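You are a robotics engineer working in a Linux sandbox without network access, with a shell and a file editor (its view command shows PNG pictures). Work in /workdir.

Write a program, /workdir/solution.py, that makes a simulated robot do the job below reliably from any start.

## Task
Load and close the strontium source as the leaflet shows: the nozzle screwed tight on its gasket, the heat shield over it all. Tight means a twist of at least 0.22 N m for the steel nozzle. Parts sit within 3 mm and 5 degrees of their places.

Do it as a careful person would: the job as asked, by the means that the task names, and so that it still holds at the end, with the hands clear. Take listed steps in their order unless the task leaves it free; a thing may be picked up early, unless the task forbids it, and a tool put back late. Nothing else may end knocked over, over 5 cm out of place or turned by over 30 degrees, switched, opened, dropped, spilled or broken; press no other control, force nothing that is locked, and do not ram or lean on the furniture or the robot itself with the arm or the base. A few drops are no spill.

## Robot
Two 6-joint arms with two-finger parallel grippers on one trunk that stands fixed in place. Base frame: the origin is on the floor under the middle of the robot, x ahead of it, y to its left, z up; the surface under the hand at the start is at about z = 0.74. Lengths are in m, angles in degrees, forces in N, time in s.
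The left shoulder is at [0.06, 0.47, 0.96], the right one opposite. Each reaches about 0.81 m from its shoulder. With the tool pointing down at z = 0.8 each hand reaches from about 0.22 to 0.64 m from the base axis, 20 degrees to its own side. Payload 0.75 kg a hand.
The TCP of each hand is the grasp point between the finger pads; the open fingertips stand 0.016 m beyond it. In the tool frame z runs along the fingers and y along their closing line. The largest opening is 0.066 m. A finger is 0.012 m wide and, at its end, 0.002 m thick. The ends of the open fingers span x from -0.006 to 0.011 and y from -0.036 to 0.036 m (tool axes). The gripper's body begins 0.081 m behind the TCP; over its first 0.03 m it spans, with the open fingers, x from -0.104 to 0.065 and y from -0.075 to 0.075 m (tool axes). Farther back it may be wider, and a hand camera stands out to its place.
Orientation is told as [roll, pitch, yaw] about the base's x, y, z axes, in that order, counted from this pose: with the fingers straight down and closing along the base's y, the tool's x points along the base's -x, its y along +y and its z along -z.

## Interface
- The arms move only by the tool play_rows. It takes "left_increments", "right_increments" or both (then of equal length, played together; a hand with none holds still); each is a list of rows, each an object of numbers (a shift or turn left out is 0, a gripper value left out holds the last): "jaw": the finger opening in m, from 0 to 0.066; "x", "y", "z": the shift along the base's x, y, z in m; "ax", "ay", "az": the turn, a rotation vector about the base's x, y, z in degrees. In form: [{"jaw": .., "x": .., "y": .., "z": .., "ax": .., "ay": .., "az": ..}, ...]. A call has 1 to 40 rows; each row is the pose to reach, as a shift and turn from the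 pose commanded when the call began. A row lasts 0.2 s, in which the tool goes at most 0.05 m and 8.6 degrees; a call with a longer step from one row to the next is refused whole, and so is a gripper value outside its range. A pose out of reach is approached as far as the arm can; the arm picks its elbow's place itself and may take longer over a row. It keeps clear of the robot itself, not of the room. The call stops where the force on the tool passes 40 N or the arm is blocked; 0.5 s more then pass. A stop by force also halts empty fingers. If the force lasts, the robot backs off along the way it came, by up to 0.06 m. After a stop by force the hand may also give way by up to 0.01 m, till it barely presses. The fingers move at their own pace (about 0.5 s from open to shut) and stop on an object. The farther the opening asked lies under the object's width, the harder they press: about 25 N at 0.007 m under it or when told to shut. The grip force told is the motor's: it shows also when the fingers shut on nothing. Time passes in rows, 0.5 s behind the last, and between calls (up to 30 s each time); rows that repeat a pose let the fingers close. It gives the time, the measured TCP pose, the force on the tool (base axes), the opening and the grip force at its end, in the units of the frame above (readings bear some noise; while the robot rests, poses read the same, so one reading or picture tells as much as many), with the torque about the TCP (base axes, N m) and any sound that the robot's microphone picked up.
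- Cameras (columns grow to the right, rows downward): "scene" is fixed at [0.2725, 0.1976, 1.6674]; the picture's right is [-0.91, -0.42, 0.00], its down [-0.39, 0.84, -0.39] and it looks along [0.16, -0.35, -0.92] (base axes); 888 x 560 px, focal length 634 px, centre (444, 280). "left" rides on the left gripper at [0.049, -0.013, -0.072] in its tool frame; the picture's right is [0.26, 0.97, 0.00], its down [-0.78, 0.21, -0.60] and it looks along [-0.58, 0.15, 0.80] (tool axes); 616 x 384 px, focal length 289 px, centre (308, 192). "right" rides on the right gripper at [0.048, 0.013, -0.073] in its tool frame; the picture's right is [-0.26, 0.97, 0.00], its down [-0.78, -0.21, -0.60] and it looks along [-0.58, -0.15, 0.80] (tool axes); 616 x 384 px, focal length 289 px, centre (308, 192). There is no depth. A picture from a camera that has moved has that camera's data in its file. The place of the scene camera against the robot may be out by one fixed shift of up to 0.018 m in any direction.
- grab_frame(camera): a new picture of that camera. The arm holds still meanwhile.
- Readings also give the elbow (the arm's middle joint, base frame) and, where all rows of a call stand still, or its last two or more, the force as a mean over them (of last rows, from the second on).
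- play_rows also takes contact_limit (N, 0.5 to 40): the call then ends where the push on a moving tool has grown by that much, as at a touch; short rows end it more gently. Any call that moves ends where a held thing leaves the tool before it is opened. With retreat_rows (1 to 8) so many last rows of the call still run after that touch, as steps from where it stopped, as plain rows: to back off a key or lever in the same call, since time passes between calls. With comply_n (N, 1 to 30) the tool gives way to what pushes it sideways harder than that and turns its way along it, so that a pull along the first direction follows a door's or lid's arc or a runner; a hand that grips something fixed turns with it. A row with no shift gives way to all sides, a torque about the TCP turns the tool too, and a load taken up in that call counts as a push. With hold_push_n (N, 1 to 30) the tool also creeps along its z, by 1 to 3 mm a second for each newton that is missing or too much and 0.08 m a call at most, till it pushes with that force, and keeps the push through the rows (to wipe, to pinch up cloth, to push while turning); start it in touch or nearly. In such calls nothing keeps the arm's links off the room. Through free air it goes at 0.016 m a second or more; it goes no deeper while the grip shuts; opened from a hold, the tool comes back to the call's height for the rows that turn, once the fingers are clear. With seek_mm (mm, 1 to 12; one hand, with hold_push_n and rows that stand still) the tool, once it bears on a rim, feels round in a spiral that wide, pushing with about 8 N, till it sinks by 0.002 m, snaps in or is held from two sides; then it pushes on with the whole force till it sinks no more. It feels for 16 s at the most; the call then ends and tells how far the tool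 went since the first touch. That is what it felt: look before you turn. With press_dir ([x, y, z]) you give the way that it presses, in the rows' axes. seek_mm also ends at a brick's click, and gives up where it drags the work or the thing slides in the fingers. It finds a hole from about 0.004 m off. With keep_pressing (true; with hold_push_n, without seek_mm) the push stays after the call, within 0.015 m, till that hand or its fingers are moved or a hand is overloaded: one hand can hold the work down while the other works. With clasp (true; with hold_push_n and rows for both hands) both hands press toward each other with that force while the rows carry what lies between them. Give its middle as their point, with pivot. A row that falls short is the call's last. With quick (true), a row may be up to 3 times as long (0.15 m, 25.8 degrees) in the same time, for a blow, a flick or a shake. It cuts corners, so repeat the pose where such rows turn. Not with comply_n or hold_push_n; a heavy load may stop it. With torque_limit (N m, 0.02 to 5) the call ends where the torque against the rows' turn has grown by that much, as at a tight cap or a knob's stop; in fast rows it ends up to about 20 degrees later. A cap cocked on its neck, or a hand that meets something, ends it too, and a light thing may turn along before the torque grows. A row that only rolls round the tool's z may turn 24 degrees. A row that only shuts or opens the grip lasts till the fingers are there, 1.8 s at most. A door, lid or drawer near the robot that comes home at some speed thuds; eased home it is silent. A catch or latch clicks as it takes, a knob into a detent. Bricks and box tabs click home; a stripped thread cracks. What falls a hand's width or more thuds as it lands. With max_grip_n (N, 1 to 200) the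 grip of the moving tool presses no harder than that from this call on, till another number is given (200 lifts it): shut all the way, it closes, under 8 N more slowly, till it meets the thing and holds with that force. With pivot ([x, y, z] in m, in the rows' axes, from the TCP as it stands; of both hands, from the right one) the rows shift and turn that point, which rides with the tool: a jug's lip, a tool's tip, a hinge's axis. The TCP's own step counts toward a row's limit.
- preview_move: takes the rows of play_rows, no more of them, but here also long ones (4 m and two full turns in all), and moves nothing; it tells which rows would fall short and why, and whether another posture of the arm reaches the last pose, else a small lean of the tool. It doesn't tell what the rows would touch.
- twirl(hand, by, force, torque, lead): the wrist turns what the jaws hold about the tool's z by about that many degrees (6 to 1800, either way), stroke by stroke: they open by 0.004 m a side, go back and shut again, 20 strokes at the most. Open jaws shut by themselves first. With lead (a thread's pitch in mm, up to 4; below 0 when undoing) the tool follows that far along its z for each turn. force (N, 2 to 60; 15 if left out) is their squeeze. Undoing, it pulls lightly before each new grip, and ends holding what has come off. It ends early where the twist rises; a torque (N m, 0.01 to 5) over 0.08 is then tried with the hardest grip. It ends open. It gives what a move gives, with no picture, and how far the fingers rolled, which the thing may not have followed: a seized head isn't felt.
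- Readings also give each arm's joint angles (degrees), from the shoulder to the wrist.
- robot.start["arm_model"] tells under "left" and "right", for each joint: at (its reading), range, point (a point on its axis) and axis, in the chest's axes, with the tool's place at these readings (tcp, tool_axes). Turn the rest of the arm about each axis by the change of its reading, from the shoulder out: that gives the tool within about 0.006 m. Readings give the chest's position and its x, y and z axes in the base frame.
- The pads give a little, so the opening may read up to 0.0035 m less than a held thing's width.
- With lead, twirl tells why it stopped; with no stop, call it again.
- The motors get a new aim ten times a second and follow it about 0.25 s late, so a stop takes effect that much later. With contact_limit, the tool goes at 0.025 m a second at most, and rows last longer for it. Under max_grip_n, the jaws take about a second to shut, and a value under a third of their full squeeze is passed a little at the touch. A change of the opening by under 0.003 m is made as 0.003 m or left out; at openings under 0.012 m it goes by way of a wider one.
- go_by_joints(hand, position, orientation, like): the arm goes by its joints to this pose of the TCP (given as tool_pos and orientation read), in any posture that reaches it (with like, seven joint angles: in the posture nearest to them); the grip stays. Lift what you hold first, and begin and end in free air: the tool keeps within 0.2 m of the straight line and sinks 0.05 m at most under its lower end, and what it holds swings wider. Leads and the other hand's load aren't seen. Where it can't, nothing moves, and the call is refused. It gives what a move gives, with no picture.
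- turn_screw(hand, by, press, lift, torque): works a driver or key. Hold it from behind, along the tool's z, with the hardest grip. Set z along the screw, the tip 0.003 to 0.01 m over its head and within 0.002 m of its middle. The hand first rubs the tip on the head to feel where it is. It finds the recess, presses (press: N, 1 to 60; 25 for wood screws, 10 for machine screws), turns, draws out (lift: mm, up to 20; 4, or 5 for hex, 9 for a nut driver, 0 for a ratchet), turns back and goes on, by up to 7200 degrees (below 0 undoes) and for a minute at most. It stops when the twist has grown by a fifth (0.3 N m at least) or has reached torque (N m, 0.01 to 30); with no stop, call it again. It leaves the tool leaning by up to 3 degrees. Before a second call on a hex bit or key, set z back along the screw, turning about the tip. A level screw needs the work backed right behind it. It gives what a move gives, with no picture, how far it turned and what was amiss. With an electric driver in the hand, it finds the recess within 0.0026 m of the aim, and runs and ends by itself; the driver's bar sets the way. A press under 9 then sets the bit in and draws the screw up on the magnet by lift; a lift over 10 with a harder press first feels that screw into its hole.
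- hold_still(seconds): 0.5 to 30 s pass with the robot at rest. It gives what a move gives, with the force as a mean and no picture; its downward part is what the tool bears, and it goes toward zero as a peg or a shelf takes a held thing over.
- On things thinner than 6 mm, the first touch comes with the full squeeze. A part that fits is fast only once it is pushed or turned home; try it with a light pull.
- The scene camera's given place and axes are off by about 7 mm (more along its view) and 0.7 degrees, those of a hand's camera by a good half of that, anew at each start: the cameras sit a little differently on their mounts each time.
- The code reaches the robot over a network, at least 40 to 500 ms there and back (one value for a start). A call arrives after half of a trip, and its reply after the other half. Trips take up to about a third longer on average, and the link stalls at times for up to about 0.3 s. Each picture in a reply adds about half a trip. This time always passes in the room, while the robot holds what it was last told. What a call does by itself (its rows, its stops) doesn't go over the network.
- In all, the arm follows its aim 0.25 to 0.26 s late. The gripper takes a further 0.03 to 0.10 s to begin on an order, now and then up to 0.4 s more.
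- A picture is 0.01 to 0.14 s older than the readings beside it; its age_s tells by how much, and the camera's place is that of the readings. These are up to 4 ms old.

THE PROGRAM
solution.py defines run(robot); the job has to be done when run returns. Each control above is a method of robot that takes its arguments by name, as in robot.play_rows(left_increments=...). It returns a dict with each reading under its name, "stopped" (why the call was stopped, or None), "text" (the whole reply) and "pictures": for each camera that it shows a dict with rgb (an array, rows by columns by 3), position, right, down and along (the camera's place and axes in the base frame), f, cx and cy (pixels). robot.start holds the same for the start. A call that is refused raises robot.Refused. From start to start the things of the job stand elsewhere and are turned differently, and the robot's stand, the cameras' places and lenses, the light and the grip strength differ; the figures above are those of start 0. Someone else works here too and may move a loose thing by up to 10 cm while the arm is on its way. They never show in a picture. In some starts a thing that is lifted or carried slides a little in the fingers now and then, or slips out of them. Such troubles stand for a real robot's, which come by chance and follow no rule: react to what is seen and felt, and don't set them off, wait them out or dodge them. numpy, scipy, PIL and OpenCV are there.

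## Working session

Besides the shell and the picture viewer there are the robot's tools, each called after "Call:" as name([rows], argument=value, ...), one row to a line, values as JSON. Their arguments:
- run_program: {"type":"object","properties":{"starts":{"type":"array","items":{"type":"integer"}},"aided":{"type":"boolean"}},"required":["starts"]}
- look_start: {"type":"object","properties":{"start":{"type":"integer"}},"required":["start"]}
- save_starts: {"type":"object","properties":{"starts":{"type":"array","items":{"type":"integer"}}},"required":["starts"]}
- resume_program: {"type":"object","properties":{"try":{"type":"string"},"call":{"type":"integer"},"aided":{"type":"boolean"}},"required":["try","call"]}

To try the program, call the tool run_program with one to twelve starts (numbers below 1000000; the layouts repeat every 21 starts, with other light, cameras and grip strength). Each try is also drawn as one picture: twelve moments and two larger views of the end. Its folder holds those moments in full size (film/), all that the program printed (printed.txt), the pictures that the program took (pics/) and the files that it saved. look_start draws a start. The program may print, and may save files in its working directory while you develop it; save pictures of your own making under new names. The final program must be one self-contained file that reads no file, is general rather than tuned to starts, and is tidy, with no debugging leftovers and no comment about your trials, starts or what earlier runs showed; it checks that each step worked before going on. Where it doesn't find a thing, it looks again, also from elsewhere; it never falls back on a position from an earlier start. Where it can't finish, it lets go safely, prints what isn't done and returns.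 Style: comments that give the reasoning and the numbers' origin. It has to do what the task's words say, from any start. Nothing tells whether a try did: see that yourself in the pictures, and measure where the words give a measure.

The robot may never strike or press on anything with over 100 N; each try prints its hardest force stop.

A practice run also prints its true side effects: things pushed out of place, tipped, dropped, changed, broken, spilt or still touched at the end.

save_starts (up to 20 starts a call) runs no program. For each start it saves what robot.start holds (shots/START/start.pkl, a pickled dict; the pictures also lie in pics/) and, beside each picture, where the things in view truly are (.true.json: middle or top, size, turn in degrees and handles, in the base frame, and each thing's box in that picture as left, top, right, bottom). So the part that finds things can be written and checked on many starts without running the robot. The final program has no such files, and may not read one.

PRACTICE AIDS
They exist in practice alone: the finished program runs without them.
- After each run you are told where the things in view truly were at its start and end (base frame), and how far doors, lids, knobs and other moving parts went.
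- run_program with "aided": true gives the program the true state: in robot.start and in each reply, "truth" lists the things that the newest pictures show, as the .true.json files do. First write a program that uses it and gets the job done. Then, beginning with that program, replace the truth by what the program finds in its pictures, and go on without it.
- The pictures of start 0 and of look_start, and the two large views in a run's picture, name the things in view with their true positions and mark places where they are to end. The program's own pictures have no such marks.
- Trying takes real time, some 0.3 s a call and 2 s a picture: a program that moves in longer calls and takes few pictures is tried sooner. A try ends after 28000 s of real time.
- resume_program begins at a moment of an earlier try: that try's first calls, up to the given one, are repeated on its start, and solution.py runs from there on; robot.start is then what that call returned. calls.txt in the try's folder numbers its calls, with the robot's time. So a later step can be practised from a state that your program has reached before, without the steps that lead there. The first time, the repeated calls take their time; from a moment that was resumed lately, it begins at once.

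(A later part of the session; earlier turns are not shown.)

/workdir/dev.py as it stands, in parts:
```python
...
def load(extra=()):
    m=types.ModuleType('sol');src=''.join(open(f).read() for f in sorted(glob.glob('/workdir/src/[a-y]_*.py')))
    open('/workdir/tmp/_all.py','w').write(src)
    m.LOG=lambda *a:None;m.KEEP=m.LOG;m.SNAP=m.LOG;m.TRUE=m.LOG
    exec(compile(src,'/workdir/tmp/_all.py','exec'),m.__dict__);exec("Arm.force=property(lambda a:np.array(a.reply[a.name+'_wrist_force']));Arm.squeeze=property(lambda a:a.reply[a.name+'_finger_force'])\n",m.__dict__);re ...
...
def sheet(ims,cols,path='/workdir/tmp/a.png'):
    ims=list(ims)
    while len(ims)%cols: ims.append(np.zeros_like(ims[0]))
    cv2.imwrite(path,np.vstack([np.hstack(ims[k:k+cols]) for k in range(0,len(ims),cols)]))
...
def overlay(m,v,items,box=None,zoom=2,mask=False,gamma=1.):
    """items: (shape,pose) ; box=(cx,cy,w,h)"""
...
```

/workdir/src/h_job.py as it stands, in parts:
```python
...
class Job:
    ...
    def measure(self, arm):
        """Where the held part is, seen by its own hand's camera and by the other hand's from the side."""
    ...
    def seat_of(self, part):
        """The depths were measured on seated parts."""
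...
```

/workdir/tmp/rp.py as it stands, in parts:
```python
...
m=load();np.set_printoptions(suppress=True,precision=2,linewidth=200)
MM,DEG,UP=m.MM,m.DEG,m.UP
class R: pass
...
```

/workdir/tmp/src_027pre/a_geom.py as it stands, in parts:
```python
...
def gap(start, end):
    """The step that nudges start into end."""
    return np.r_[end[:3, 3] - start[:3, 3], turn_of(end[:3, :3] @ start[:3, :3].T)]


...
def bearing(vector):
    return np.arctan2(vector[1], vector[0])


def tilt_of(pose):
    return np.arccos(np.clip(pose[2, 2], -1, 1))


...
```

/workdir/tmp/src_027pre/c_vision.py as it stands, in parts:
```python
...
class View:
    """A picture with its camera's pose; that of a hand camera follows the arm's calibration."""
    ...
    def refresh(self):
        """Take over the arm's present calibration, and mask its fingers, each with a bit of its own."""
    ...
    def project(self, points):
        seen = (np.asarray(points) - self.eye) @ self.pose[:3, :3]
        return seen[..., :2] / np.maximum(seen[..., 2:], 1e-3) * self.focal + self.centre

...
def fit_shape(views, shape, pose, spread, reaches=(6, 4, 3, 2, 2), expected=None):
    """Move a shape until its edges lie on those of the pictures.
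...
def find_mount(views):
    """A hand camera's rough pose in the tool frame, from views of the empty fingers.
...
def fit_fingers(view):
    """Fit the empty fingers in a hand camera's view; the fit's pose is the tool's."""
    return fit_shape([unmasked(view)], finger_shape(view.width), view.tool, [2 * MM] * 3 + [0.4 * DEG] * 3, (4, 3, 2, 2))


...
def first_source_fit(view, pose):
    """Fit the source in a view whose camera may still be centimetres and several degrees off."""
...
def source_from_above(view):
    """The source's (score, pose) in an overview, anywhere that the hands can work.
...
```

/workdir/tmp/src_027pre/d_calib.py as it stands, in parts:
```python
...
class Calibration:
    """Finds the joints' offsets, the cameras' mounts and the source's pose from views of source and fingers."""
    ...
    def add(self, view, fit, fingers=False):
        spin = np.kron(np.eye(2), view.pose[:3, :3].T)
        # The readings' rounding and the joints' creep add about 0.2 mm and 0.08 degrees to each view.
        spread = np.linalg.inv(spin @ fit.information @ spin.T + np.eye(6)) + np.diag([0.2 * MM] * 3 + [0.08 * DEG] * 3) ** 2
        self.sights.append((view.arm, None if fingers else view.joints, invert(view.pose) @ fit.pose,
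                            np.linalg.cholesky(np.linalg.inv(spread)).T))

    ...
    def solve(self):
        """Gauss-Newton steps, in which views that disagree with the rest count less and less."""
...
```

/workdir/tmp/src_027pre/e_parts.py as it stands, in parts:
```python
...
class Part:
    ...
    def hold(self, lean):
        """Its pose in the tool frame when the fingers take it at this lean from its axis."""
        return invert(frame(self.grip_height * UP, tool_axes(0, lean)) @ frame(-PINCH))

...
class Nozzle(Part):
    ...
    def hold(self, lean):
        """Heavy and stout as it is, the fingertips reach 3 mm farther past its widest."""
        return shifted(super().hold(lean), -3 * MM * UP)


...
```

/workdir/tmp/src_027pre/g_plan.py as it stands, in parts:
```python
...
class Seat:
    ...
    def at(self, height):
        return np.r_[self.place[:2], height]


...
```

View /workdir/tmp/a.png

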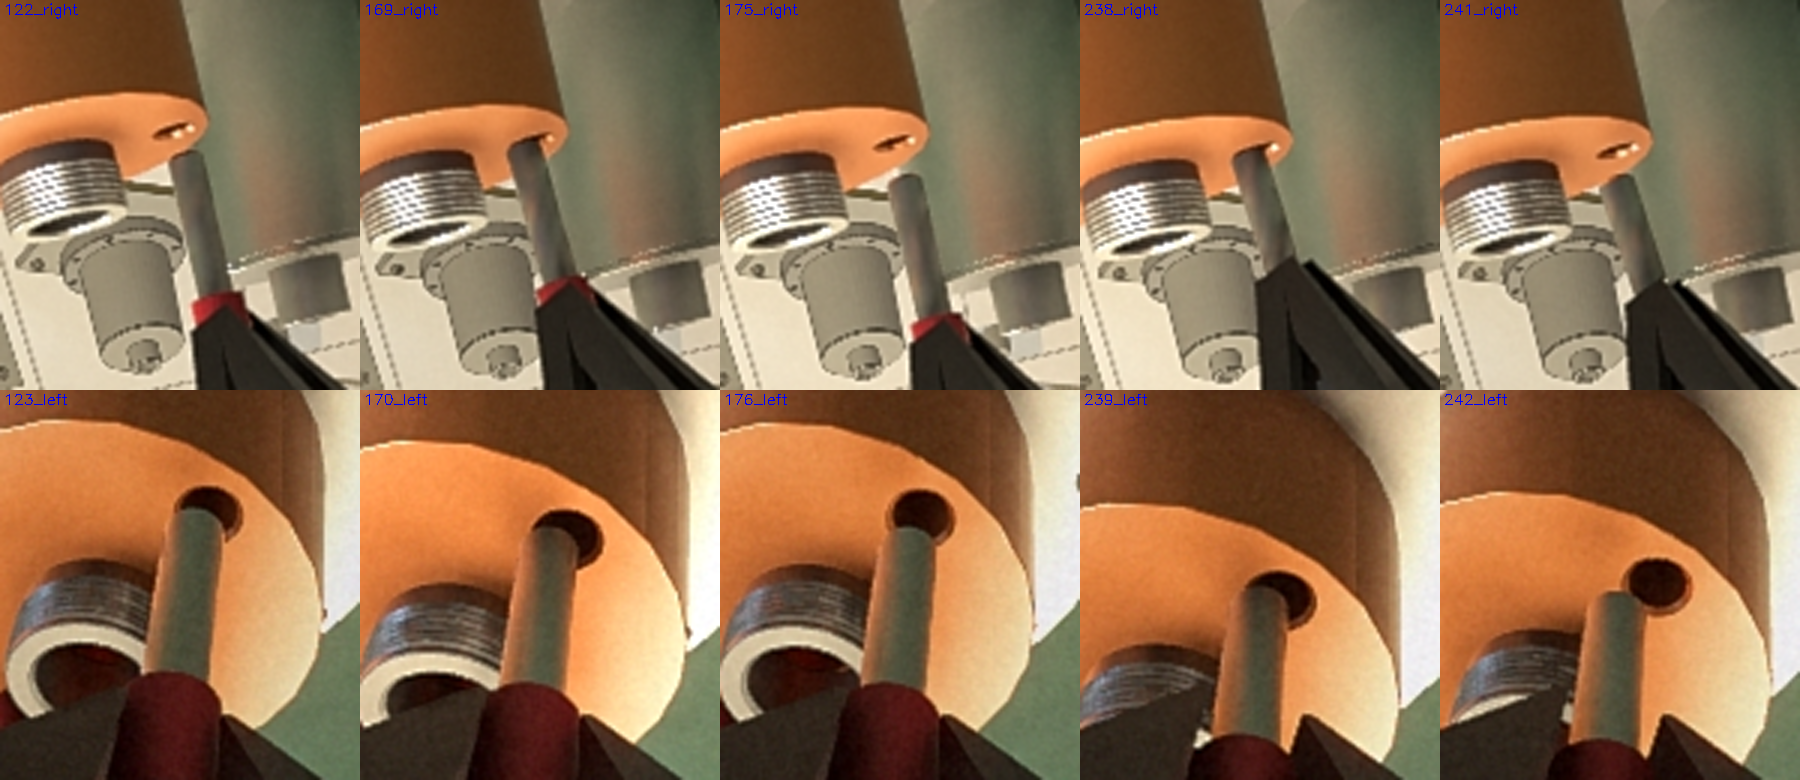

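```bash
cd /workdir; cat src/c_vision.py src/d_calib.py; ls shots | tr '\n' ' '
```

```text
# ------------------------------------------------------------------ vision

# A finger in the tool frame, with y counted from its inner face; fitted to hand-camera pictures at several
# openings. Its outline there is made of three straight edges (start, direction, length, way out): the ridge
# on the camera's side, the tip and the far edge of the inner face. Two convex pieces cover all of it.
FINGER_EDGES = [((9.6, 2.3, 13.5), (0.2, 0.43, -1), 20, (0.3, 1, 0.3)), ((1, 0, 15.1), (1, 0, 0), 7, (0, 0, 1)),
                ((-1, 0.1, 13.5), (-0.35, 0.1, -1), 34, (-1, 0, 0))]
FINGER_PIECES = [np.array(piece) * MM for piece in (
    [(0, 0, 15.1), (9.3, 0, 15.1), (9.3, 1.9, 15.1), (0, 1.9, 15.1),
     (22, 6, -50), (22, 30, -50), (-23, 6, -50), (-23, 30, -50)],
    [(x, y, z) for x, z in ((18, -30), (26, -42), (29, -52), (25, -62), (-25, -62)) for y in (6, 33)])]
FINGER_PLANES = [ConvexHull(piece).equations for piece in FINGER_PIECES]


class View:
    """A picture with its camera's pose; that of a hand camera follows the arm's calibration."""

    def __init__(self, picture, arm=None):
        self.rgb = cv2.GaussianBlur(np.asarray(picture["rgb"], np.float32), (0, 0), 0.6)
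        self.focal = picture["f"]
        # The given centre counts from the picture's corner, an index from the first pixel's middle.
        self.centre = np.array([picture["cx"], picture["cy"]]) - 0.5
        self.size = np.array(self.rgb.shape[1::-1])
        self.pose = frame(picture["position"], Rotation.from_matrix(
            np.array([picture["right"], picture["down"], picture["along"]]).T).as_matrix())
        self.arm = arm
        self.screens = []                        # functions that tell which points other things hide from an eye
        self.mask = np.zeros(self.rgb.shape[:2], np.uint8)      # set where the picture is to be ignored
        self.maps = {}                           # the colours, worked out once for all copies of the view
        if arm:
            self.joints, self.width = inverse(arm.name, self.pose @ invert(arm.given_mount)), arm.width
            self.refresh()

    def refresh(self):
        """Take over the arm's present calibration, and mask its fingers, each with a bit of its own."""
        self.tool = self.arm.pose_at(self.joints)
        self.pose = self.tool @ self.arm.mount
        self.mask[:] = 0
        for bit, side in ((1, -1), (2, 1)):
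            finger = np.zeros_like(self.mask)
            for piece in FINGER_PIECES:
                corners = self.project(carry(self.tool, (piece + [0, self.width / 2, 0]) * [1, side, 1]))
                cv2.fillConvexPoly(finger, cv2.convexHull(np.round(corners).astype(np.int32)), bit)
            self.mask |= cv2.dilate(finger, np.ones((5, 5), np.uint8))

    def moved(self, motion):
        """The same picture with its camera's pose corrected."""
        view = copy.copy(self)
        view.pose = motion @ self.pose
        if self.arm:
            view.tool = motion @ self.tool
        return view

    def since(self, earlier, place, radius):
        """The fixed camera's picture, masked but for what has changed since an earlier one, and round a place."""
        view = copy.copy(self)
        change = cv2.GaussianBlur(np.log((self.rgb + 10) / (earlier + 10)), (0, 0), 1)
        # Grain changes it by up to 0.04 on this scale; thinner patches than 3 pixels are glints or shifted edges.
        news = (norm(change - np.median(change, (0, 1))) > 0.1).astype(np.uint8)
        news = cv2.dilate(cv2.erode(news, np.ones((3, 3), np.uint8)), np.ones((7, 7), np.uint8))
        cv2.circle(news, self.project(place).astype(int).tolist(), int(radius * self.focal / norm(place - self.eye)) + 2, 1, -1)
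        view.mask, view.maps = 1 - news, {}
        return view

    @property
    def eye(self):
        return self.pose[:3, 3]

    def project(self, points):
        seen = (np.asarray(points) - self.eye) @ self.pose[:3, :3]
        return seen[..., :2] / np.maximum(seen[..., 2:], 1e-3) * self.focal + self.centre

    def shows(self, points):
        """Which points lie in the picture and not behind a finger or a screen."""
        pixels = self.project(points)
        clear = ((pixels > 3) & (pixels < self.size - 4)).all(-1)
        if self.arm:
            covered = self.pick(pixels, self.mask)
            across = carry(invert(self.tool), points)[..., 1]
            for bit, side in ((1, -1), (2, 1)):
                outside = np.maximum(side * across, side * self.arm.mount[1, 3]) > self.width / 2
                clear &= ~(outside & (covered & bit > 0))
        for hides in self.screens:
            clear &= ~hides(points, self.eye)
        return clear

    def sample(self, pixels, image=None):
        image = self.rgb if image is None else image
        where = [pixels[..., 1], pixels[..., 0]]
        if image.ndim == 2:
            return map_coordinates(image, where, order=1, mode="nearest")
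        return np.stack([self.sample(pixels, image[..., k]) for k in range(image.shape[2])], -1)

    def pick(self, pixels, image):
        """The nearest pixels' values, zero outside the picture."""
        index = np.clip(pixels + 0.5, 0, self.size - 1).astype(np.int32)
        return image[index[..., 1], index[..., 0]] * (np.abs(pixels - index).max(-1) < 1)

    def grain(self, blur):
        """Edge direction as a complex number of twice the normal's angle, of length 1 on any clear edge."""
        across, down = (cv2.Sobel(self.rgb, -1, *order) / 8 for order in ((1, 0), (0, 1)))
        field = ((across + 1j * down) ** 2).sum(-1)
        field = field / (np.abs(field) + 60) * (self.mask == 0)
        return cv2.GaussianBlur(field.real, (0, 0), blur) + 1j * cv2.GaussianBlur(field.imag, (0, 0), blur)

    @property
    def colours(self):
        """How well each pixel fits each colour (0 to 1). The green mat tells the light's cast and strength."""
        if self.maps:
            return self.maps
        red, green, blue = np.moveaxis(np.log(self.rgb + 4), -1, 0)
        warmth, blueness = red - green, blue - green
        mat = (warmth < min(np.percentile(warmth, 4) + 0.12, -0.03)) & (blueness < -0.05) & (green > 3.7)
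        if mat.sum() < 500:
            mat = warmth <= np.percentile(warmth, 4)
        # In white light the mat has 0.3 less red and 0.25 less blue than green, on this log scale.
        warmth, blueness = warmth - np.median(warmth[mat]) - 0.3, blueness - np.median(blueness[mat]) - 0.25
        light = green - np.median(green[mat])
        # Glare is as bright as a picture gets, which with some cameras is a level of only 185.
        shine = self.rgb[..., 0] / max(np.percentile(self.rgb[..., 0], 99.9), 185)

        def ramp(value, zero, one):
            return np.clip((value - zero) / (one - zero), 0, 1)

        bare = ramp(warmth, -0.2, -0.1)
        grey = bare * ramp(warmth, 0.3, 0.15) * ramp(blueness, -0.6, -0.4)
        glare = ramp(shine, 0.88, 0.96)          # polished copper that mirrors a lamp shows white
        orange = ramp(warmth, 0.1, 0.25) * ramp(blueness + 0.3 * warmth, -0.05, -0.2)
        maps = {"bare": bare, "red": ramp(warmth, 0.3, 0.7) * ramp(blueness + 0.3 * warmth, -0.3, -0.1),
                "orange": orange, "dull": (1 - orange) * ramp(shine, 0.86, 0.75), "copper": np.maximum(orange, glare),
                "brass": ramp(warmth, -0.15, 0) * ramp(blueness, -0.4, -0.65), "white": grey * ramp(light, -0.1, 0.3),
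                "steel": grey * ramp(light, -0.6, -0.25), "olive": grey * ramp(light, -0.55, -0.15),
                "black": grey * ramp(light, -0.1, -0.4)}
        # Patches much larger than the nozzle's tip or the gasket are the yellow tape, paper or the source.
        for colour, size in (("brass", 14 * MM), ("copper", 40 * MM)):
            _, patch, boxes, _ = cv2.connectedComponentsWithStats((maps[colour] > 0.1).astype(np.uint8))
            maps[colour] = maps[colour] * (boxes[:, 2:4].max(1) < 12 + size * self.focal / (self.eye[2] - TABLE))[patch]
        self.maps.update({colour: fit * (self.mask == 0) for colour, fit in maps.items()})
        return self.maps


# How the colour changes across an edge, going out of a dark thing, a warm one, or a grey one on the green mat.
# ANY takes whichever change is strongest.
ANY = (0.0, 0.0, 0.0)
DARK = (0.58, 0.58, 0.58)
WARM = (-1.0, 0.5, 0.5)
GREY = (-2.0, 2.6, -0.6)


def edge(points, along, outward, change):
    """Samples of an edge, a row each: place, direction of the edge, way out of the thing, colour change."""
    return np.hstack([np.broadcast_to(part, np.shape(points)) for part in (points, along, outward, change)])


def circle(centre, radius, count, change=ANY):
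    angle = (np.arange(count) + 0.5) * 2 * np.pi / count
    out = np.c_[np.cos(angle), np.sin(angle), np.zeros(count)]
    return edge(np.asarray(centre) + radius * out, np.cross(UP, out), out, change)


def flanks(eye, radius, low, high, count, change=ANY):
    """The two lines where the sight grazes an upright cylinder."""
    if norm(eye[:2]) < radius * 1.05:
        return np.zeros((0, 12))
    heights = (low + (high - low) * (np.arange(count) + 0.5) / count)[:, None] * UP
    outs = [level(bearing(eye) + side * np.arccos(radius / norm(eye[:2]))) for side in (-1, 1)]
    return np.vstack([edge(heights + radius * out, UP, out, change) for out in outs])


def behind(points, eye, radius, low, high, centre=(0, 0)):
    """Which points an upright cylinder hides from the eye."""
    sight = eye - points
    start = points[..., :2] - centre
    rise = np.where(np.abs(sight[..., 2]) < 1e-9, 1e-9, sight[..., 2])
    ends = np.clip([(low - points[..., 2]) / rise, (high - points[..., 2]) / rise], 0, 1)
    first, last = ends.min(0), ends.max(0)
    nearest = np.clip(-(start * sight[..., :2]).sum(-1) / ((sight[..., :2] ** 2).sum(-1) + 1e-12), first, last)
    return (last > first + 1e-4) & (norm(start + nearest[..., None] * sight[..., :2]) < radius)


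def outline(view, shape, pose):
    """A shape's visible edge samples in a view: points in the base frame, pixels, outward normals, changes."""
    rows = shape(carry(invert(pose), view.eye))
    points = carry(pose, rows[:, :3])
    pixels = view.project(points)
    along = unit(view.project(points + rows[:, 3:6] @ pose[:3, :3].T * 1e-4) - pixels)
    normals = np.c_[along[:, 1], -along[:, 0]]
    out = view.project(points + rows[:, 6:9] @ pose[:3, :3].T * 1e-4) - pixels
    normals *= np.where((out * normals).sum(1) < 0, -1, 1)[:, None]
    keep = view.shows(points)
    return points[keep], pixels[keep], normals[keep], rows[keep, 9:]


def find_edges(view, pixels, normals, changes, reach):
    """How far along its normal each sample's edge lies (pixels), and whether there is one."""
    steps = np.arange(-reach - 1, reach + 1.01, 0.5)
    colours = view.sample(pixels[:, None] + steps[:, None] * normals[:, None])
    slope, steps = colours[:, 2:] - colours[:, :-2], steps[1:-1]
    score = np.where(changes.any(1)[:, None], (slope * changes[:, None]).sum(-1), norm(slope))
    peak = np.zeros_like(score)
    peak[:, 1:-1] = score[:, 1:-1] * (score[:, 1:-1] >= np.maximum(score[:, 2:], score[:, :-2]))
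    best = np.clip((peak * np.exp(-0.5 * (steps / reach) ** 2)).argmax(1), 1, len(steps) - 2)
    index = np.arange(len(pixels))
    before, top, after = (score[index, best + k] for k in (-1, 0, 1))
    offset = steps[best] + 0.25 * (before - after) / np.minimum(before - 2 * top + after, -1e-6)
    return offset, peak[index, best] > 5      # grain alone changes by less than 5 grey levels a pixel


def edge_scores(view, shape, pose, shifts, grain):
    """For each shift of the pose, how well the picture's edges run along the shape's (about 0 to 1)."""
    points, _, normals, _ = outline(view, shape, pose)
    if not len(points):
        return np.zeros(len(shifts))
    facing = (normals[:, 0] - 1j * normals[:, 1]) ** 2
    return np.concatenate([(view.pick(view.project(points + part[:, None]), grain) * facing).real.mean(1)
                           for part in np.array_split(shifts, len(shifts) // 2000 + 1)])


def peaks(places, scores, apart, count):
    """The indices of the best scores whose places lie well apart."""
    scores, best = np.array(scores), []
    while len(best) < count and np.isfinite(scores.max()):
        best.append(scores.argmax())
        scores[norm(places - places[best[-1]]) < apart] = -np.inf
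    return best


def grid(radius, step):
    """Level shifts that fill a disc."""
    line = np.arange(-np.ceil(radius / step), np.ceil(radius / step) + 1) * step
    shifts = np.stack(np.meshgrid(line, line, [0.0]), -1).reshape(-1, 3)
    return shifts[norm(shifts) <= radius + 1e-9]


class Fit:
    """A fitted pose, its information matrix, and the share of the shape's edges found where they belong."""

    def __init__(self, pose, information, share, count):
        self.pose, self.information, self.share, self.count = pose, information, share, count

    @property
    def place(self):
        return self.pose[:3, 3]


def fit_shape(views, shape, pose, spread, reaches=(6, 4, 3, 2, 2), expected=None):
    """Move a shape until its edges lie on those of the pictures.

    spread: how far each of the six parts of the pose may be from the expected pose (one sigma).
    """
    expected = pose if expected is None else expected
    prior = np.diag(1 / np.square(spread)) if np.ndim(spread) == 1 else np.linalg.inv(spread)
    for reach in reaches:
        slopes, offsets, total = [np.zeros((0, 6))], [np.zeros(0)], 0
        for view in views:
            points, pixels, normals, changes = outline(view, shape, pose)
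            if len(points):
                offset, found = find_edges(view, pixels, normals, changes, reach)
                pull = np.stack([((view.project(points + step) - pixels) * normals).sum(1)
                                 for step in np.eye(3) * 1e-5], 1) / 1e-5
                slopes.append(np.hstack([pull, np.cross(points - pose[:3, 3], pull)])[found])
                offsets.append(offset[found])
                total += len(points)
        slope, offset = np.vstack(slopes), np.concatenate(offsets)
        # Neighbouring samples share their errors, so each counts as if it were a pixel or more off.
        sigma, step, away = max(1.0, reach / 2), np.zeros(6), gap(expected, pose)
        for scale in (reach, reach / 2, reach / 4, reach / 4, reach / 4):
            weight = 1 / (1 + ((offset - slope @ step) / scale) ** 2) / sigma ** 2
            information = slope.T * weight @ slope
            step = np.linalg.solve(information + prior, slope.T * weight @ offset - prior @ away)
        pose = nudged(pose, step)
    good = (np.abs(offset - slope @ step) < 0.8).sum()
    return Fit(pose, information, good / max(total, 1), total)


def finger_shape(width):
    rows = []
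    for start, direction, length, outward in FINGER_EDGES:
        points = (np.array(start) + np.outer(np.linspace(0, length, 4 + length // 2), direction)) * MM + [0, width / 2, 0]
        for mirror in ([1, -1, 1], [1, 1, 1]):
            rows.append(edge(points * mirror, unit(np.multiply(direction, mirror)), np.multiply(outward, mirror), ANY))
    return lambda eye: np.vstack(rows)


def unmasked(view):
    view = copy.copy(view)
    view.mask = np.zeros_like(view.mask)
    return view


def find_mount(views):
    """A hand camera's rough pose in the tool frame, from views of the empty fingers.

    It sits up to 9 mm across its line of sight and 16 mm along it from its given place. At any one opening
    other edges of the fingers fit nearly as well as their outline, so the views must be at several.
    """
    shifts = np.vstack([grid(10 * MM, 0.8 * MM) + depth * MM * UP for depth in range(-16, 17)])
    scores = sum(edge_scores(view, finger_shape(view.width), view.tool, shifts @ view.pose[:3, :3].T, view.grain(1.5))
                 for view in map(unmasked, views))
    return views[0].arm.mount @ frame(-shifts[scores.argmax()])


def fit_fingers(view):
    """Fit the empty fingers in a hand camera's view; the fit's pose is the tool's."""
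    return fit_shape([unmasked(view)], finger_shape(view.width), view.tool, [2 * MM] * 3 + [0.4 * DEG] * 3, (4, 3, 2, 2))


# ------------------------------------------------------------------ source
# Sizes measured in calibrated hand-camera pictures. The source's frame lies in the middle of the
# copper body's top face, its y axis through the two heater holes.

BODY_RADIUS, BODY_HEIGHT, BODY_TOP = 35 * MM, 36.3 * MM, TABLE + 74 * MM
NECK_RADIUS, NECK_HEIGHT, BORE_RADIUS = 13.35 * MM, 14.2 * MM, 9.2 * MM
HOLES = np.array([[0, -27.25, 0], [0, 27.25, 0]]) * MM
FLANGE_RADIUS = 51.5 * MM
SCREWS = np.array([(x, y, 0) for x in (-51, 51) for y in (-51, 51)]) * MM      # in the corners of the base plate
DOTS = np.array([46 * MM * level(k * np.pi / 4) - BODY_HEIGHT * UP for k in range(8)])


def source_shape(eye, marks=True):
    """The source's edges; without its marks (holes and dots) it looks the same however it is turned."""
    foot = circle(-BODY_HEIGHT * UP, BODY_RADIUS, 50, WARM)
    flange = np.vstack([circle(-BODY_HEIGHT * UP, FLANGE_RADIUS, 40)] + [circle(dot, 3 * MM, 8, DARK) for dot in DOTS if marks])
    rows = np.vstack([circle((0, 0, 0), BODY_RADIUS, 60), foot[((eye - foot[:, :3]) * foot[:, 6:9]).sum(1) > 0],
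                      flanks(eye, BODY_RADIUS, -BODY_HEIGHT, 0, 6, WARM),
                      flange[~behind(flange[:, :3], eye, BODY_RADIUS + 1.5 * MM, -BODY_HEIGHT, 0)]]
                     + [circle(hole, 4.05 * MM, 10, DARK) for hole in HOLES if marks])
    rows = rows[~behind(rows[:, :3], eye, NECK_RADIUS + 1.5 * MM, 0, NECK_HEIGHT)]
    return np.vstack([rows, circle(NECK_HEIGHT * UP, NECK_RADIUS, 24), circle(NECK_HEIGHT * UP, BORE_RADIUS, 18, DARK)])


def plain_source_shape(eye):
    return source_shape(eye, marks=False)


def source_turn(view, pose):
    """Turn the source's pose about its axis until the two holes and the flange's dots fall on dark spots."""
    grey = view.rgb.mean(-1)
    size = 3 * MM / norm(pose[:3, 3] - view.eye) * view.focal
    spots = cv2.GaussianBlur(grey, (0, 0), size * 0.5) - cv2.GaussianBlur(grey, (0, 0), size * 1.5)

    def darkness(angle):
        turned = pose @ frame(axes=about_z(angle))
        eye, marks = carry(invert(turned), view.eye), np.vstack([HOLES, HOLES, DOTS])
        marks = marks[~behind(marks, eye, BODY_RADIUS, -BODY_HEIGHT, 0) & ~behind(marks, eye, NECK_RADIUS, 0, NECK_HEIGHT)]
        return view.sample(view.project(carry(turned, marks)), spots).sum()

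    return pose @ frame(axes=about_z(min(np.arange(-90, 90, 1.5) * DEG, key=darkness)))


def first_source_fit(view, pose):
    """Fit the source in a view whose camera may still be centimetres and several degrees off."""
    sight = pose[:3, 3] - view.eye
    across = grid(0.06, 0.008 * norm(sight)) @ view.pose[:3, :3].T
    shifts = np.vstack([across + sight * farther for farther in np.arange(-0.15, 0.16, 0.03)])
    scores = edge_scores(view, plain_source_shape, pose, shifts, view.grain(2.0))
    fits = []
    for index in peaks(shifts, scores, 0.008, 8):
        start = fit_shape([view], plain_source_shape, shifted(pose, shifts[index]), [0.01] * 3 + [4 * DEG] * 3,
                          (6, 5, 4, 3)).pose
        fits.append(fit_shape([view], source_shape, source_turn(view, start), [0.01] * 3 + [5 * DEG] * 3))
    return max(fits, key=lambda fit: fit.share)


def source_from_above(view):
    """The source's (score, pose) in an overview, anywhere that the hands can work.

    Other things have round edges too, so these count fully only with copper on the body's top or wall.
    Either will do, as glare may wash out the one and a steep view hide the other.
    """
    red, green, blue = np.moveaxis(view.rgb, -1, 0)
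    copper = np.clip((red - green) / (red + 20) / 0.25, 0, 1) * np.clip(((red - blue) / (red + 20) - 0.3) / 0.2, 0, 1)
    grain, shifts, best = view.grain(1.0), grid(0.06, 2 * MM), []
    for tile in grid(0.3, 0.08) + [0.47, 0, BODY_TOP]:
        top = circle(tile, 25 * MM, 16)[:, :3]
        wall = np.array([tile + BODY_RADIUS * level(bearing(view.eye - tile) + swing) - BODY_HEIGHT / 2 * UP
                         for swing in np.linspace(-60, 60, 9) * DEG])
        share = np.max([view.pick(view.project(points + shifts[:, None]), copper).mean(1) for points in (top, wall)], axis=0)
        scores = edge_scores(view, plain_source_shape, frame(tile), shifts, grain) * (0.2 + 0.8 * share)
        best.append((scores.max(), tile + shifts[scores.argmax()]))
    score, place = max(best, key=lambda found: found[0])
    return score, source_turn(view, frame(place))


# ------------------------------------------------------------- calibration

# How far the joints may be from their readings (one sigma): the wrist's rolls are off the most.
ZERO_SPREAD = np.array([1.5, 1.0, 1.0, 3.0, 2.0, 4.0]) * DEG
MOUNT_SPREAD = np.array([4 * MM] * 3 + [0.25 * DEG] * 3)
# The source's height is known; the scene camera tells its place and turn only roughly.
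SOURCE_SPREAD = np.array([0.03, 0.03, 0.5 * MM, 10 * DEG])


class Calibration:
    """Finds the joints' offsets, the cameras' mounts and the source's pose from views of source and fingers."""

    def __init__(self, arms, source):
        self.arms, self.sights = arms, []
        self.source = source
        self.values = np.r_[source[:2, 3], BODY_TOP, bearing(source[:3, 0]), np.zeros(24)]
        self.expected = self.values.copy()

    def add(self, view, fit, fingers=False):
        spin = np.kron(np.eye(2), view.pose[:3, :3].T)
        # The readings' rounding and the joints' creep add about 0.2 mm and 0.08 degrees to each view.
        spread = np.linalg.inv(spin @ fit.information @ spin.T + np.eye(6)) + np.diag([0.2 * MM] * 3 + [0.08 * DEG] * 3) ** 2
        self.sights.append((view.arm, None if fingers else view.joints, invert(view.pose) @ fit.pose,
                            np.linalg.cholesky(np.linalg.inv(spread)).T))

    def unpack(self, values):
        parts = {arm: values[4 + 12 * k:16 + 12 * k] for k, arm in enumerate(self.arms)}
        return frame(values[:3], about_z(values[3])), parts

    def misses(self, values):
        source, parts = self.unpack(values)
        from_tool = {arm: invert(nudged(arm.given_mount, part[6:])) for arm, part in parts.items()}
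        rows = []
        for arm, joints, seen, white in self.sights:
            in_tool = np.eye(4) if joints is None else invert(forward(arm.name, joints + parts[arm][:6])) @ source
            rows.append(white @ gap(seen, from_tool[arm] @ in_tool))
        return np.concatenate(rows)

    def solve(self):
        """Gauss-Newton steps, in which views that disagree with the rest count less and less."""
        prior = np.diag(np.r_[SOURCE_SPREAD, ZERO_SPREAD, MOUNT_SPREAD, ZERO_SPREAD, MOUNT_SPREAD] ** -2.0)
        for tolerance in (1e3, 30, 6, 3, 3):
            miss = self.misses(self.values)
            slope = np.array([self.misses(self.values + step) - miss for step in np.eye(28) * 1e-6]).T / 1e-6
            weight = 1 / (1 + (miss / tolerance) ** 2)
            self.values = self.values - np.linalg.solve(slope.T * weight @ slope + prior,
                                                        slope.T * weight @ miss + prior @ (self.values - self.expected))
        self.source, parts = self.unpack(self.values)
        for arm, part in parts.items():
            arm.zero, arm.mount = part[:6], nudged(arm.given_mount, part[6:])
0 1 10 100 101 102 103 104 105 106 107 108 109 11 110 111 112 12 13 14 15 16 17 18 19 2 20 21 22 23 24 25 26 27 28 29 3 30 31 32 33 34 35 36 37 38 39 4 40 41 43 5 51 52 54 56 58 59 6 61 63 64 65 66 67 68 69 7 70 71 72 73 74 75 76 77 78 79 8 80 81 82 83 84 85 86 87 88 89 9 90 91 92 93 94 95 96 97 98 99 
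```

Call:
save_starts(starts=[122])

```text
shots/122: start.pkl, pics/000_scene.true.json, pics/000_right.true.json, pics/000_left.true.json
```

```bash
cd /workdir/tmp; cat > r122.py <<'E'
from rp import *
import json
D='/workdir/runs/026_start122/pics/'
def pic(n):
    f=glob.glob(D+'%03d_*.png'%n)[0];p=json.load(open(f[:-4]+'.json'));p['rgb']=cv2.imread(f)[...,::-1].copy();return p,f.split('_')[-1][:-4]
r=R();r.start=pickle.load(open('/workdir/shots/122/start.pkl','rb'));J=m.Job(r);A={a.name:a for a in J.arms}
m.LOG=lambda *a:print(*a)
def V(n,w):
    p,c=pic(n);a=A[c];a.width=w;v=m.View(p,a);a.joints=v.joints.copy();return v
sc=m.View(pic(6)[0]);s,J.room.source=m.source_from_above(sc);print(s,J.room.source[:3,3])
C=m.Calibration(J.arms,J.room.source)
for name,ns in (('left',(9,11,13,16,18,21,23,26)),('right',(31,33,35,38,40,43,46,48))):
    a=A[name];ws=(.066,.04,.014,.04,.066,.04,.066,.066)
    vs=[V(n,w) for n,w in zip(ns,ws)];a.mount=m.find_mount(vs[:3])
    for grp in [vs[:3]]+[[v] for v in vs[3:]]:
        for v in grp:
            v.refresh();f=m.fit_fingers(v);print(name,'fingers %.2f'%f.share,m.gap(v.tool,f.pose)[:3]/MM)
            if f.share>.6: C.add(v,f,fingers=True);C.solve()
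        v=grp[0];v.refresh();fit=m.fit_shape([v],m.source_shape,C.source,[5*MM]*3+[2*DEG]*3,(8,6,4,3,2,2))
        if fit.share<.7: fit=m.first_source_fit(v,C.source)
        print(name,'source %.2f'%fit.share,m.gap(C.source,fit.pose)/([MM]*3+[DEG]*3))
        if fit.share>.6: C.add(v,fit);C.solve();J.room.source=C.source
print(J.room.source[:3,3],m.bearing(J.room.source[:3,0])/DEG,[a.zero/DEG for a in J.arms])
pickle.dump((J.room.source,[(a.zero,a.mount) for a in J.arms]),open('c122.pkl','wb'))
h=J.heaters[1];J.heaters[0].pose=J.seat_of(J.heaters[0]).pose;J.seated=[J.heaters[0]];seat=J.seat_of(h)
L=A['left'];L.part=h;L.hold=h.hold(15*DEG);ims=[]
m.KEEP=lambda t,v,e:ims.append(overlay(m,v,[(m.source_shape,J.room.source),(h.shape,e[1])],(*v.project(seat.at(seat.gate+.012)),130,130),3))
for nr,nl in((116,117),(119,120),(122,123),(169,170),(175,176)):
    vr,vl=V(nr,.066),V(nl,.0105)
    A['right'].look=lambda:vr;L.look=lambda:vl
    P=J.measure(L);print(nl,'tip - mouth',(P[:3,3]-seat.at(seat.gate))/MM,'tilt',m.tilt_of(P)/DEG,'joints',L.joints/DEG)
sheet(ims[::2]+ims[1::2],5)
E
python3 r122.py 2>&1 | cut -c1-200
```

```text
0.6797123590936369 [ 0.47 -0.04  0.81]
left fingers 0.85 [ 0.06 -0.26 -0.42]
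left fingers 0.94 [ 0.2  -0.11 -0.25]
left fingers 0.79 [-0.52  0.31  0.67]
left source 0.88 [ 6.82 10.4  -5.57  1.58 -0.07 -2.28]
left fingers 0.99 [ 0.08  0.01 -0.15]
left source 0.79 [ 0.96  0.09  0.32  0.    0.   -0.27]
left fingers 0.92 [0.09 0.07 0.04]
left source 0.90 [-0.7   1.48  0.07  0.27  0.19  0.04]
left fingers 0.98 [ 0.11 -0.11 -0.11]
left source 0.89 [ 1.28  0.15  1.26 -0.29 -0.24  0.19]
left fingers 0.94 [-0.08  0.16  0.11]
left source 0.78 [ 0.55  0.02 -0.07  0.09 -0.09  0.09]
left fingers 0.94 [0.01 0.16 0.13]
left source 0.78 [-0.26 -0.07  0.18  0.08 -0.12 -0.06]
right fingers 0.90 [ 0.23  0.35 -0.52]
right fingers 1.00 [ 0.2  -0.05 -0.18]
right fingers 0.88 [-0.81 -0.48  1.4 ]
right source 0.92 [-0.21  9.2  -0.09  1.88 -0.36  0.96]
right fingers 0.92 [ 0.15  0.1  -0.17]
right source 0.87 [ 0.5  -0.31  0.85 -0.16  0.09  0.11]
right fingers 0.89 [ 0.   -0.09 -0.01]
right source 0.83 [-0.33  0.65  0.03  0.04 -0.12  0.22]
right fingers 0.94 [ 0.08 -0.06  0.01]
right source 0.84 [ 0.17 -0.52 -0.04 -0.07 -0.1   0.51]
right fingers 0.95 [ 0.04 -0.09  0.07]
right source 0.84 [-0.78 -0.43  0.53  0.05  0.45  0.26]
right fingers 0.96 [ 0.01 -0.08  0.08]
right source 0.84 [ 0.02 -0.01  0.34  0.02 -0.09 -0.06]
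[ 0.47 -0.04  0.81] -0.12395190418604074 [array([-0.53, -0.16, -0.1 , -0.35, -1.09, -2.59]), array([ 0.17, -0.09, -0.07, -1.17,  1.81,  1.27])]
      anchor right  share 0.79 n 159 [ 1.59 -0.02  0.07 -0.25 -0.17  0.09]
      anchor left  share 0.81 n 116 [-0.42  0.15  0.46 -0.05  0.04  0.  ]
   held score 0.53 share 0.68 n 117 moved [ 4.65  0.68 -1.48] [-0.4  8.   0. ] force [ 1.  -0.1 -0.9]
     truth None
117 tip - mouth [ 0.08 -2.98 44.31] tilt 0.3232058839449566 joints [-46.62  47.75  47.2   -8.61  64.86  25.55]
      anchor right kept share 0.86 n 160 [ 0.6  -0.1  -0.18 -0.09 -0.07  0.05]
      anchor left  share 0.81 n 127 [ 0.12  0.24  0.76 -0.05 -0.05  0.04]
   held score 0.57 share 0.74 n 106 moved [-0.54 -0.37  0.44] [-0.2 -1.2  0.1] force [ 1.  -0.1 -0.9]
     truth None
120 tip - mouth [ 0.73 -2.17 10.18] tilt 2.37332287402097 joints [-46.24  47.95  53.65 -10.07  57.49  27.66]
      anchor right kept share 0.87 n 157 [ 0.29  0.03 -0.25 -0.01 -0.04  0.05]
      anchor left  share 0.78 n 130 [ 0.01  0.04  0.57 -0.04 -0.02 -0.  ]
   held score 0.57 share 0.75 n 107 moved [ 0.45  0.18 -0.46] [-0.1  0.5  0.1] force [ 1.  -0.1 -0.9]
     truth None
123 tip - mouth [-2.59  1.22  6.58] tilt 0.2675252641048619 joints [-46.5   49.12  51.63  -9.09  60.24  26.46]
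      anchor right  share 0.79 n 151 [ 1.65 -0.1  -0.03 -0.24 -0.16  0.08]
      anchor left  share 0.87 n 126 [ 0.16  0.26  0.56 -0.   -0.06  0.03]
   held score 0.55 share 0.71 n 104 moved [-2.59 -0.29 -0.54] [ 0.2 -2.7 -0.1] force [ 1.  -0.1 -0.9]
     truth None
170 tip - mouth [-0.97 -2.48  0.25] tilt 2.794445399432742 joints [-46.37  49.95  51.63  -9.66  59.34  26.98]
      anchor right kept share 0.89 n 163 [ 0.62 -0.06 -0.22 -0.13 -0.07  0.06]
      anchor left  share 0.84 n 137 [-0.15  0.07  0.59 -0.02 -0.04 -0.03]
   held score 0.54 share 0.71 n 103 moved [-0.05  0.21 -0.26] [ 0.1 -0.3 -0.1] force [ 1.  -0.1 -0.9]
     truth None
176 tip - mouth [-1.46  0.14  8.34] tilt 0.7015048503332536 joints [-46.94  51.21  47.1   -7.18  64.44  24.66]
```

View /workdir/tmp/a.png

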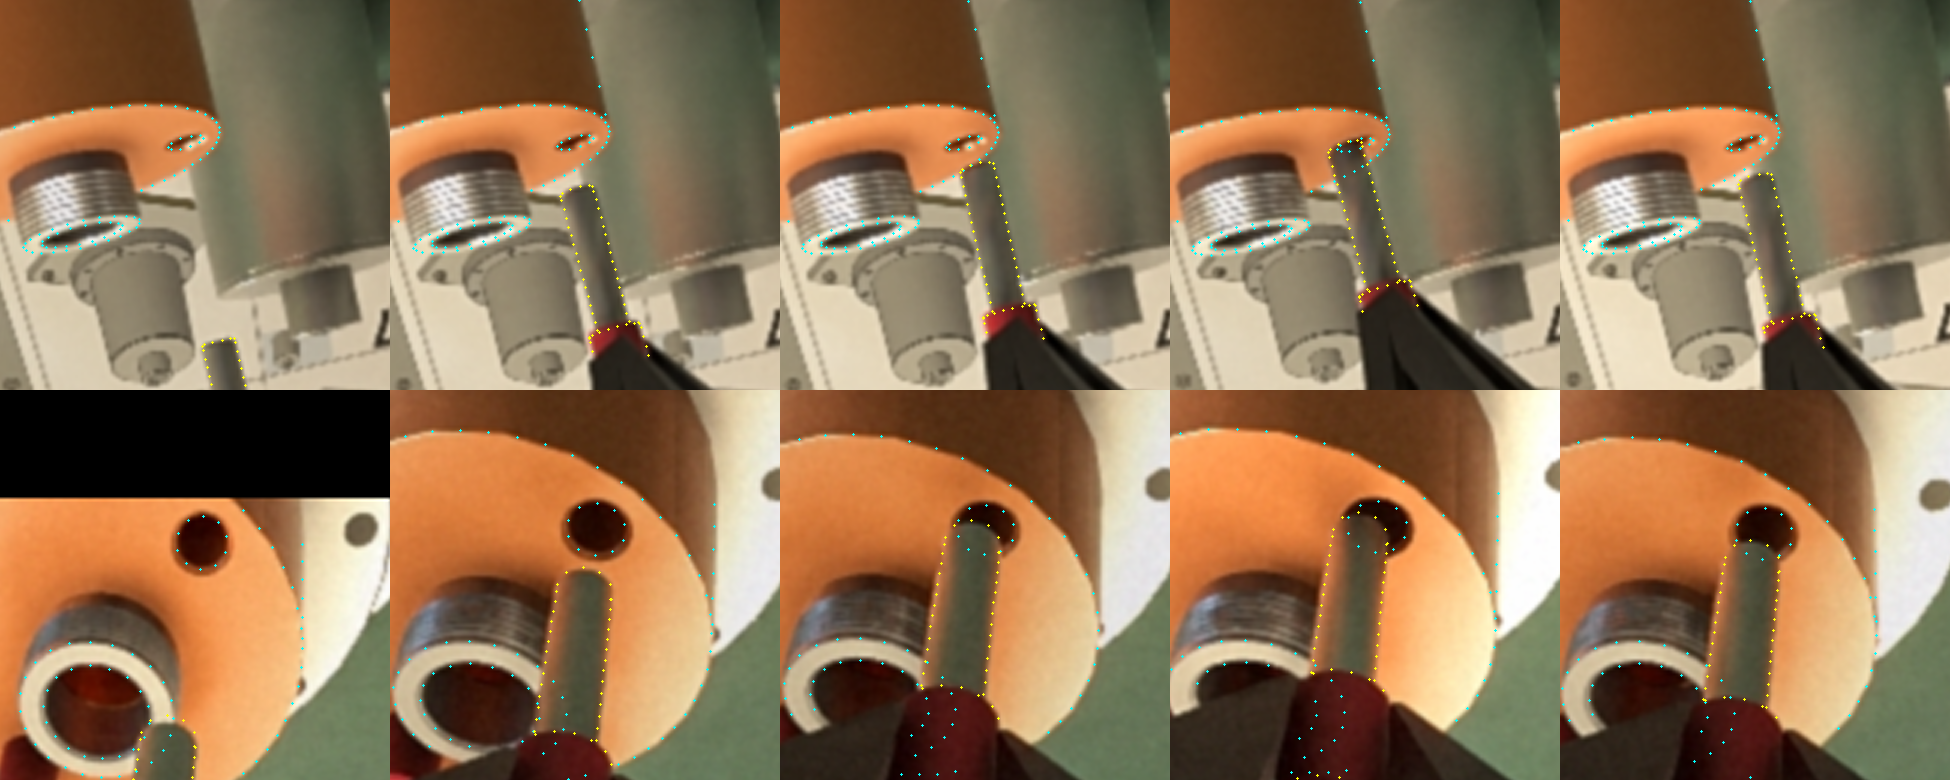

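```bash
cd /workdir; cat build.sh; cat fake.py | head -70; ./build.sh z_drop; mkdir -p tmp/fk; timeout 500 python3 fake.py 1 2>&1 | tail -8; ls
```

```text
#!/bin/sh
cd /workdir; cat src/[a-y]_*.py src/$1.py src/hook.py > solution.py; python3 -c "import ast;ast.parse(open('solution.py').read())"
"""Kinematics-only stand-in to catch crashes."""
import pickle,sys,numpy as np,os,json
os.makedirs('/tmp/fake'+sys.argv[1],exist_ok=True);os.chdir('/tmp/fake'+sys.argv[1]);g={};exec(open('/workdir/solution.py').read(),g)
class F:
    class Refused(Exception):pass
    def __init__(s,i):
        s.start=pickle.load(open(f'/workdir/shots/{i}/start.pkl','rb'));s.st=dict(s.start);s.truth=json.load(open(f'/workdir/shots/{i}/pics/000_scene.true.json'))['things'];s.start['truth']=s.truth
        s.A={n:g['Arm'](s,n) for n in g['SIDE']};s.P={n:a.pose for n,a in s.A.items()};s.n=0
    def play_rows(s,**k):
        for n in s.P:
            if n+'_increments' in k:
                s.st[n+'_width']=max(.012,k[n+'_increments'][0].get('jaw',s.st[n+'_width']));r=k[n+'_increments'][-1];s.n+=len(k[n+'_increments'])*.2+.8
                s.P[n]=P=g['nudged'](s.P[n],np.array([r[a] for a in('x','y','z','ax','ay','az')])*([1]*3+[np.pi/180]*3))
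                s.st[n+'_tool_pos']=P[:3,3];s.st[n+'_orientation']=g['Rotation'].from_matrix(P[:3,:3]@g['DOWN']).as_euler('xyz',degrees=True)
        if k.get('max_grip_n')==200: s.full=getattr(s,'full',0)+1
        for n in s.P: s.st[n+'_wrist_torque']=[0,0,.5 if getattr(s,'full',0)>4 else .05]
        return dict(s.st,pictures={},text='')
    def go_by_joints(s,**k): return dict(s.st,pictures={},text='')
    def grab_frame(s,camera):
        p=dict(s.start['pictures'][camera])
        if camera in s.P: C=s.P[camera]@s.A[camera].given_mount;p.update(position=C[:3,3],right=C[:3,0],down=C[:3,1],along=C[:3,2])
        return dict(pictures={camera:p},truth=s.truth)
g['Job'].calibrate=lambda s:None
an=g['Job'].anchored;g['Job'].anchored=lambda s,v,p,needed=False:an(s,v,p)
g['Arm'].grips=lambda a,p:True
fr,fh=g['fit_resting'],g['fit_held']
def fit_resting(v,room,p,guess,reach): fr(v,room,p,guess,reach);return 1,g['Fit'](p.pose,None,1,100)
def fit_held(v,p,hold,sl,sw): fh(v,p,hold,sl,sw);return 1,g['Fit'](v[-1].arm.pose@hold,None,1,100)
g['fit_resting'],g['fit_held']=fit_resting,fit_held
fs=g['fit_seated']
def fit_seated(v,p,seat,lo,hi): fs(v,p,seat,lo,hi);return 1,g['Fit'](seat.pose,None,1,100)
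g['fit_seated']=fit_seated
g['Friction'].lead=lambda s,j,w:np.zeros(6)
f=F(int(sys.argv[1]));g['run'](f);print('time',f.n)
no hand can take the crucible where it seems to be
staged drop of the slug
staged drop of the shield
The source is loaded and closed.
time 600.8000000000005
__pycache__
build.sh
clean.py
dev.py
fake.py
lib0.py
mkres.py
pics
runs
shots
solution.py
src
start0
tmp
```

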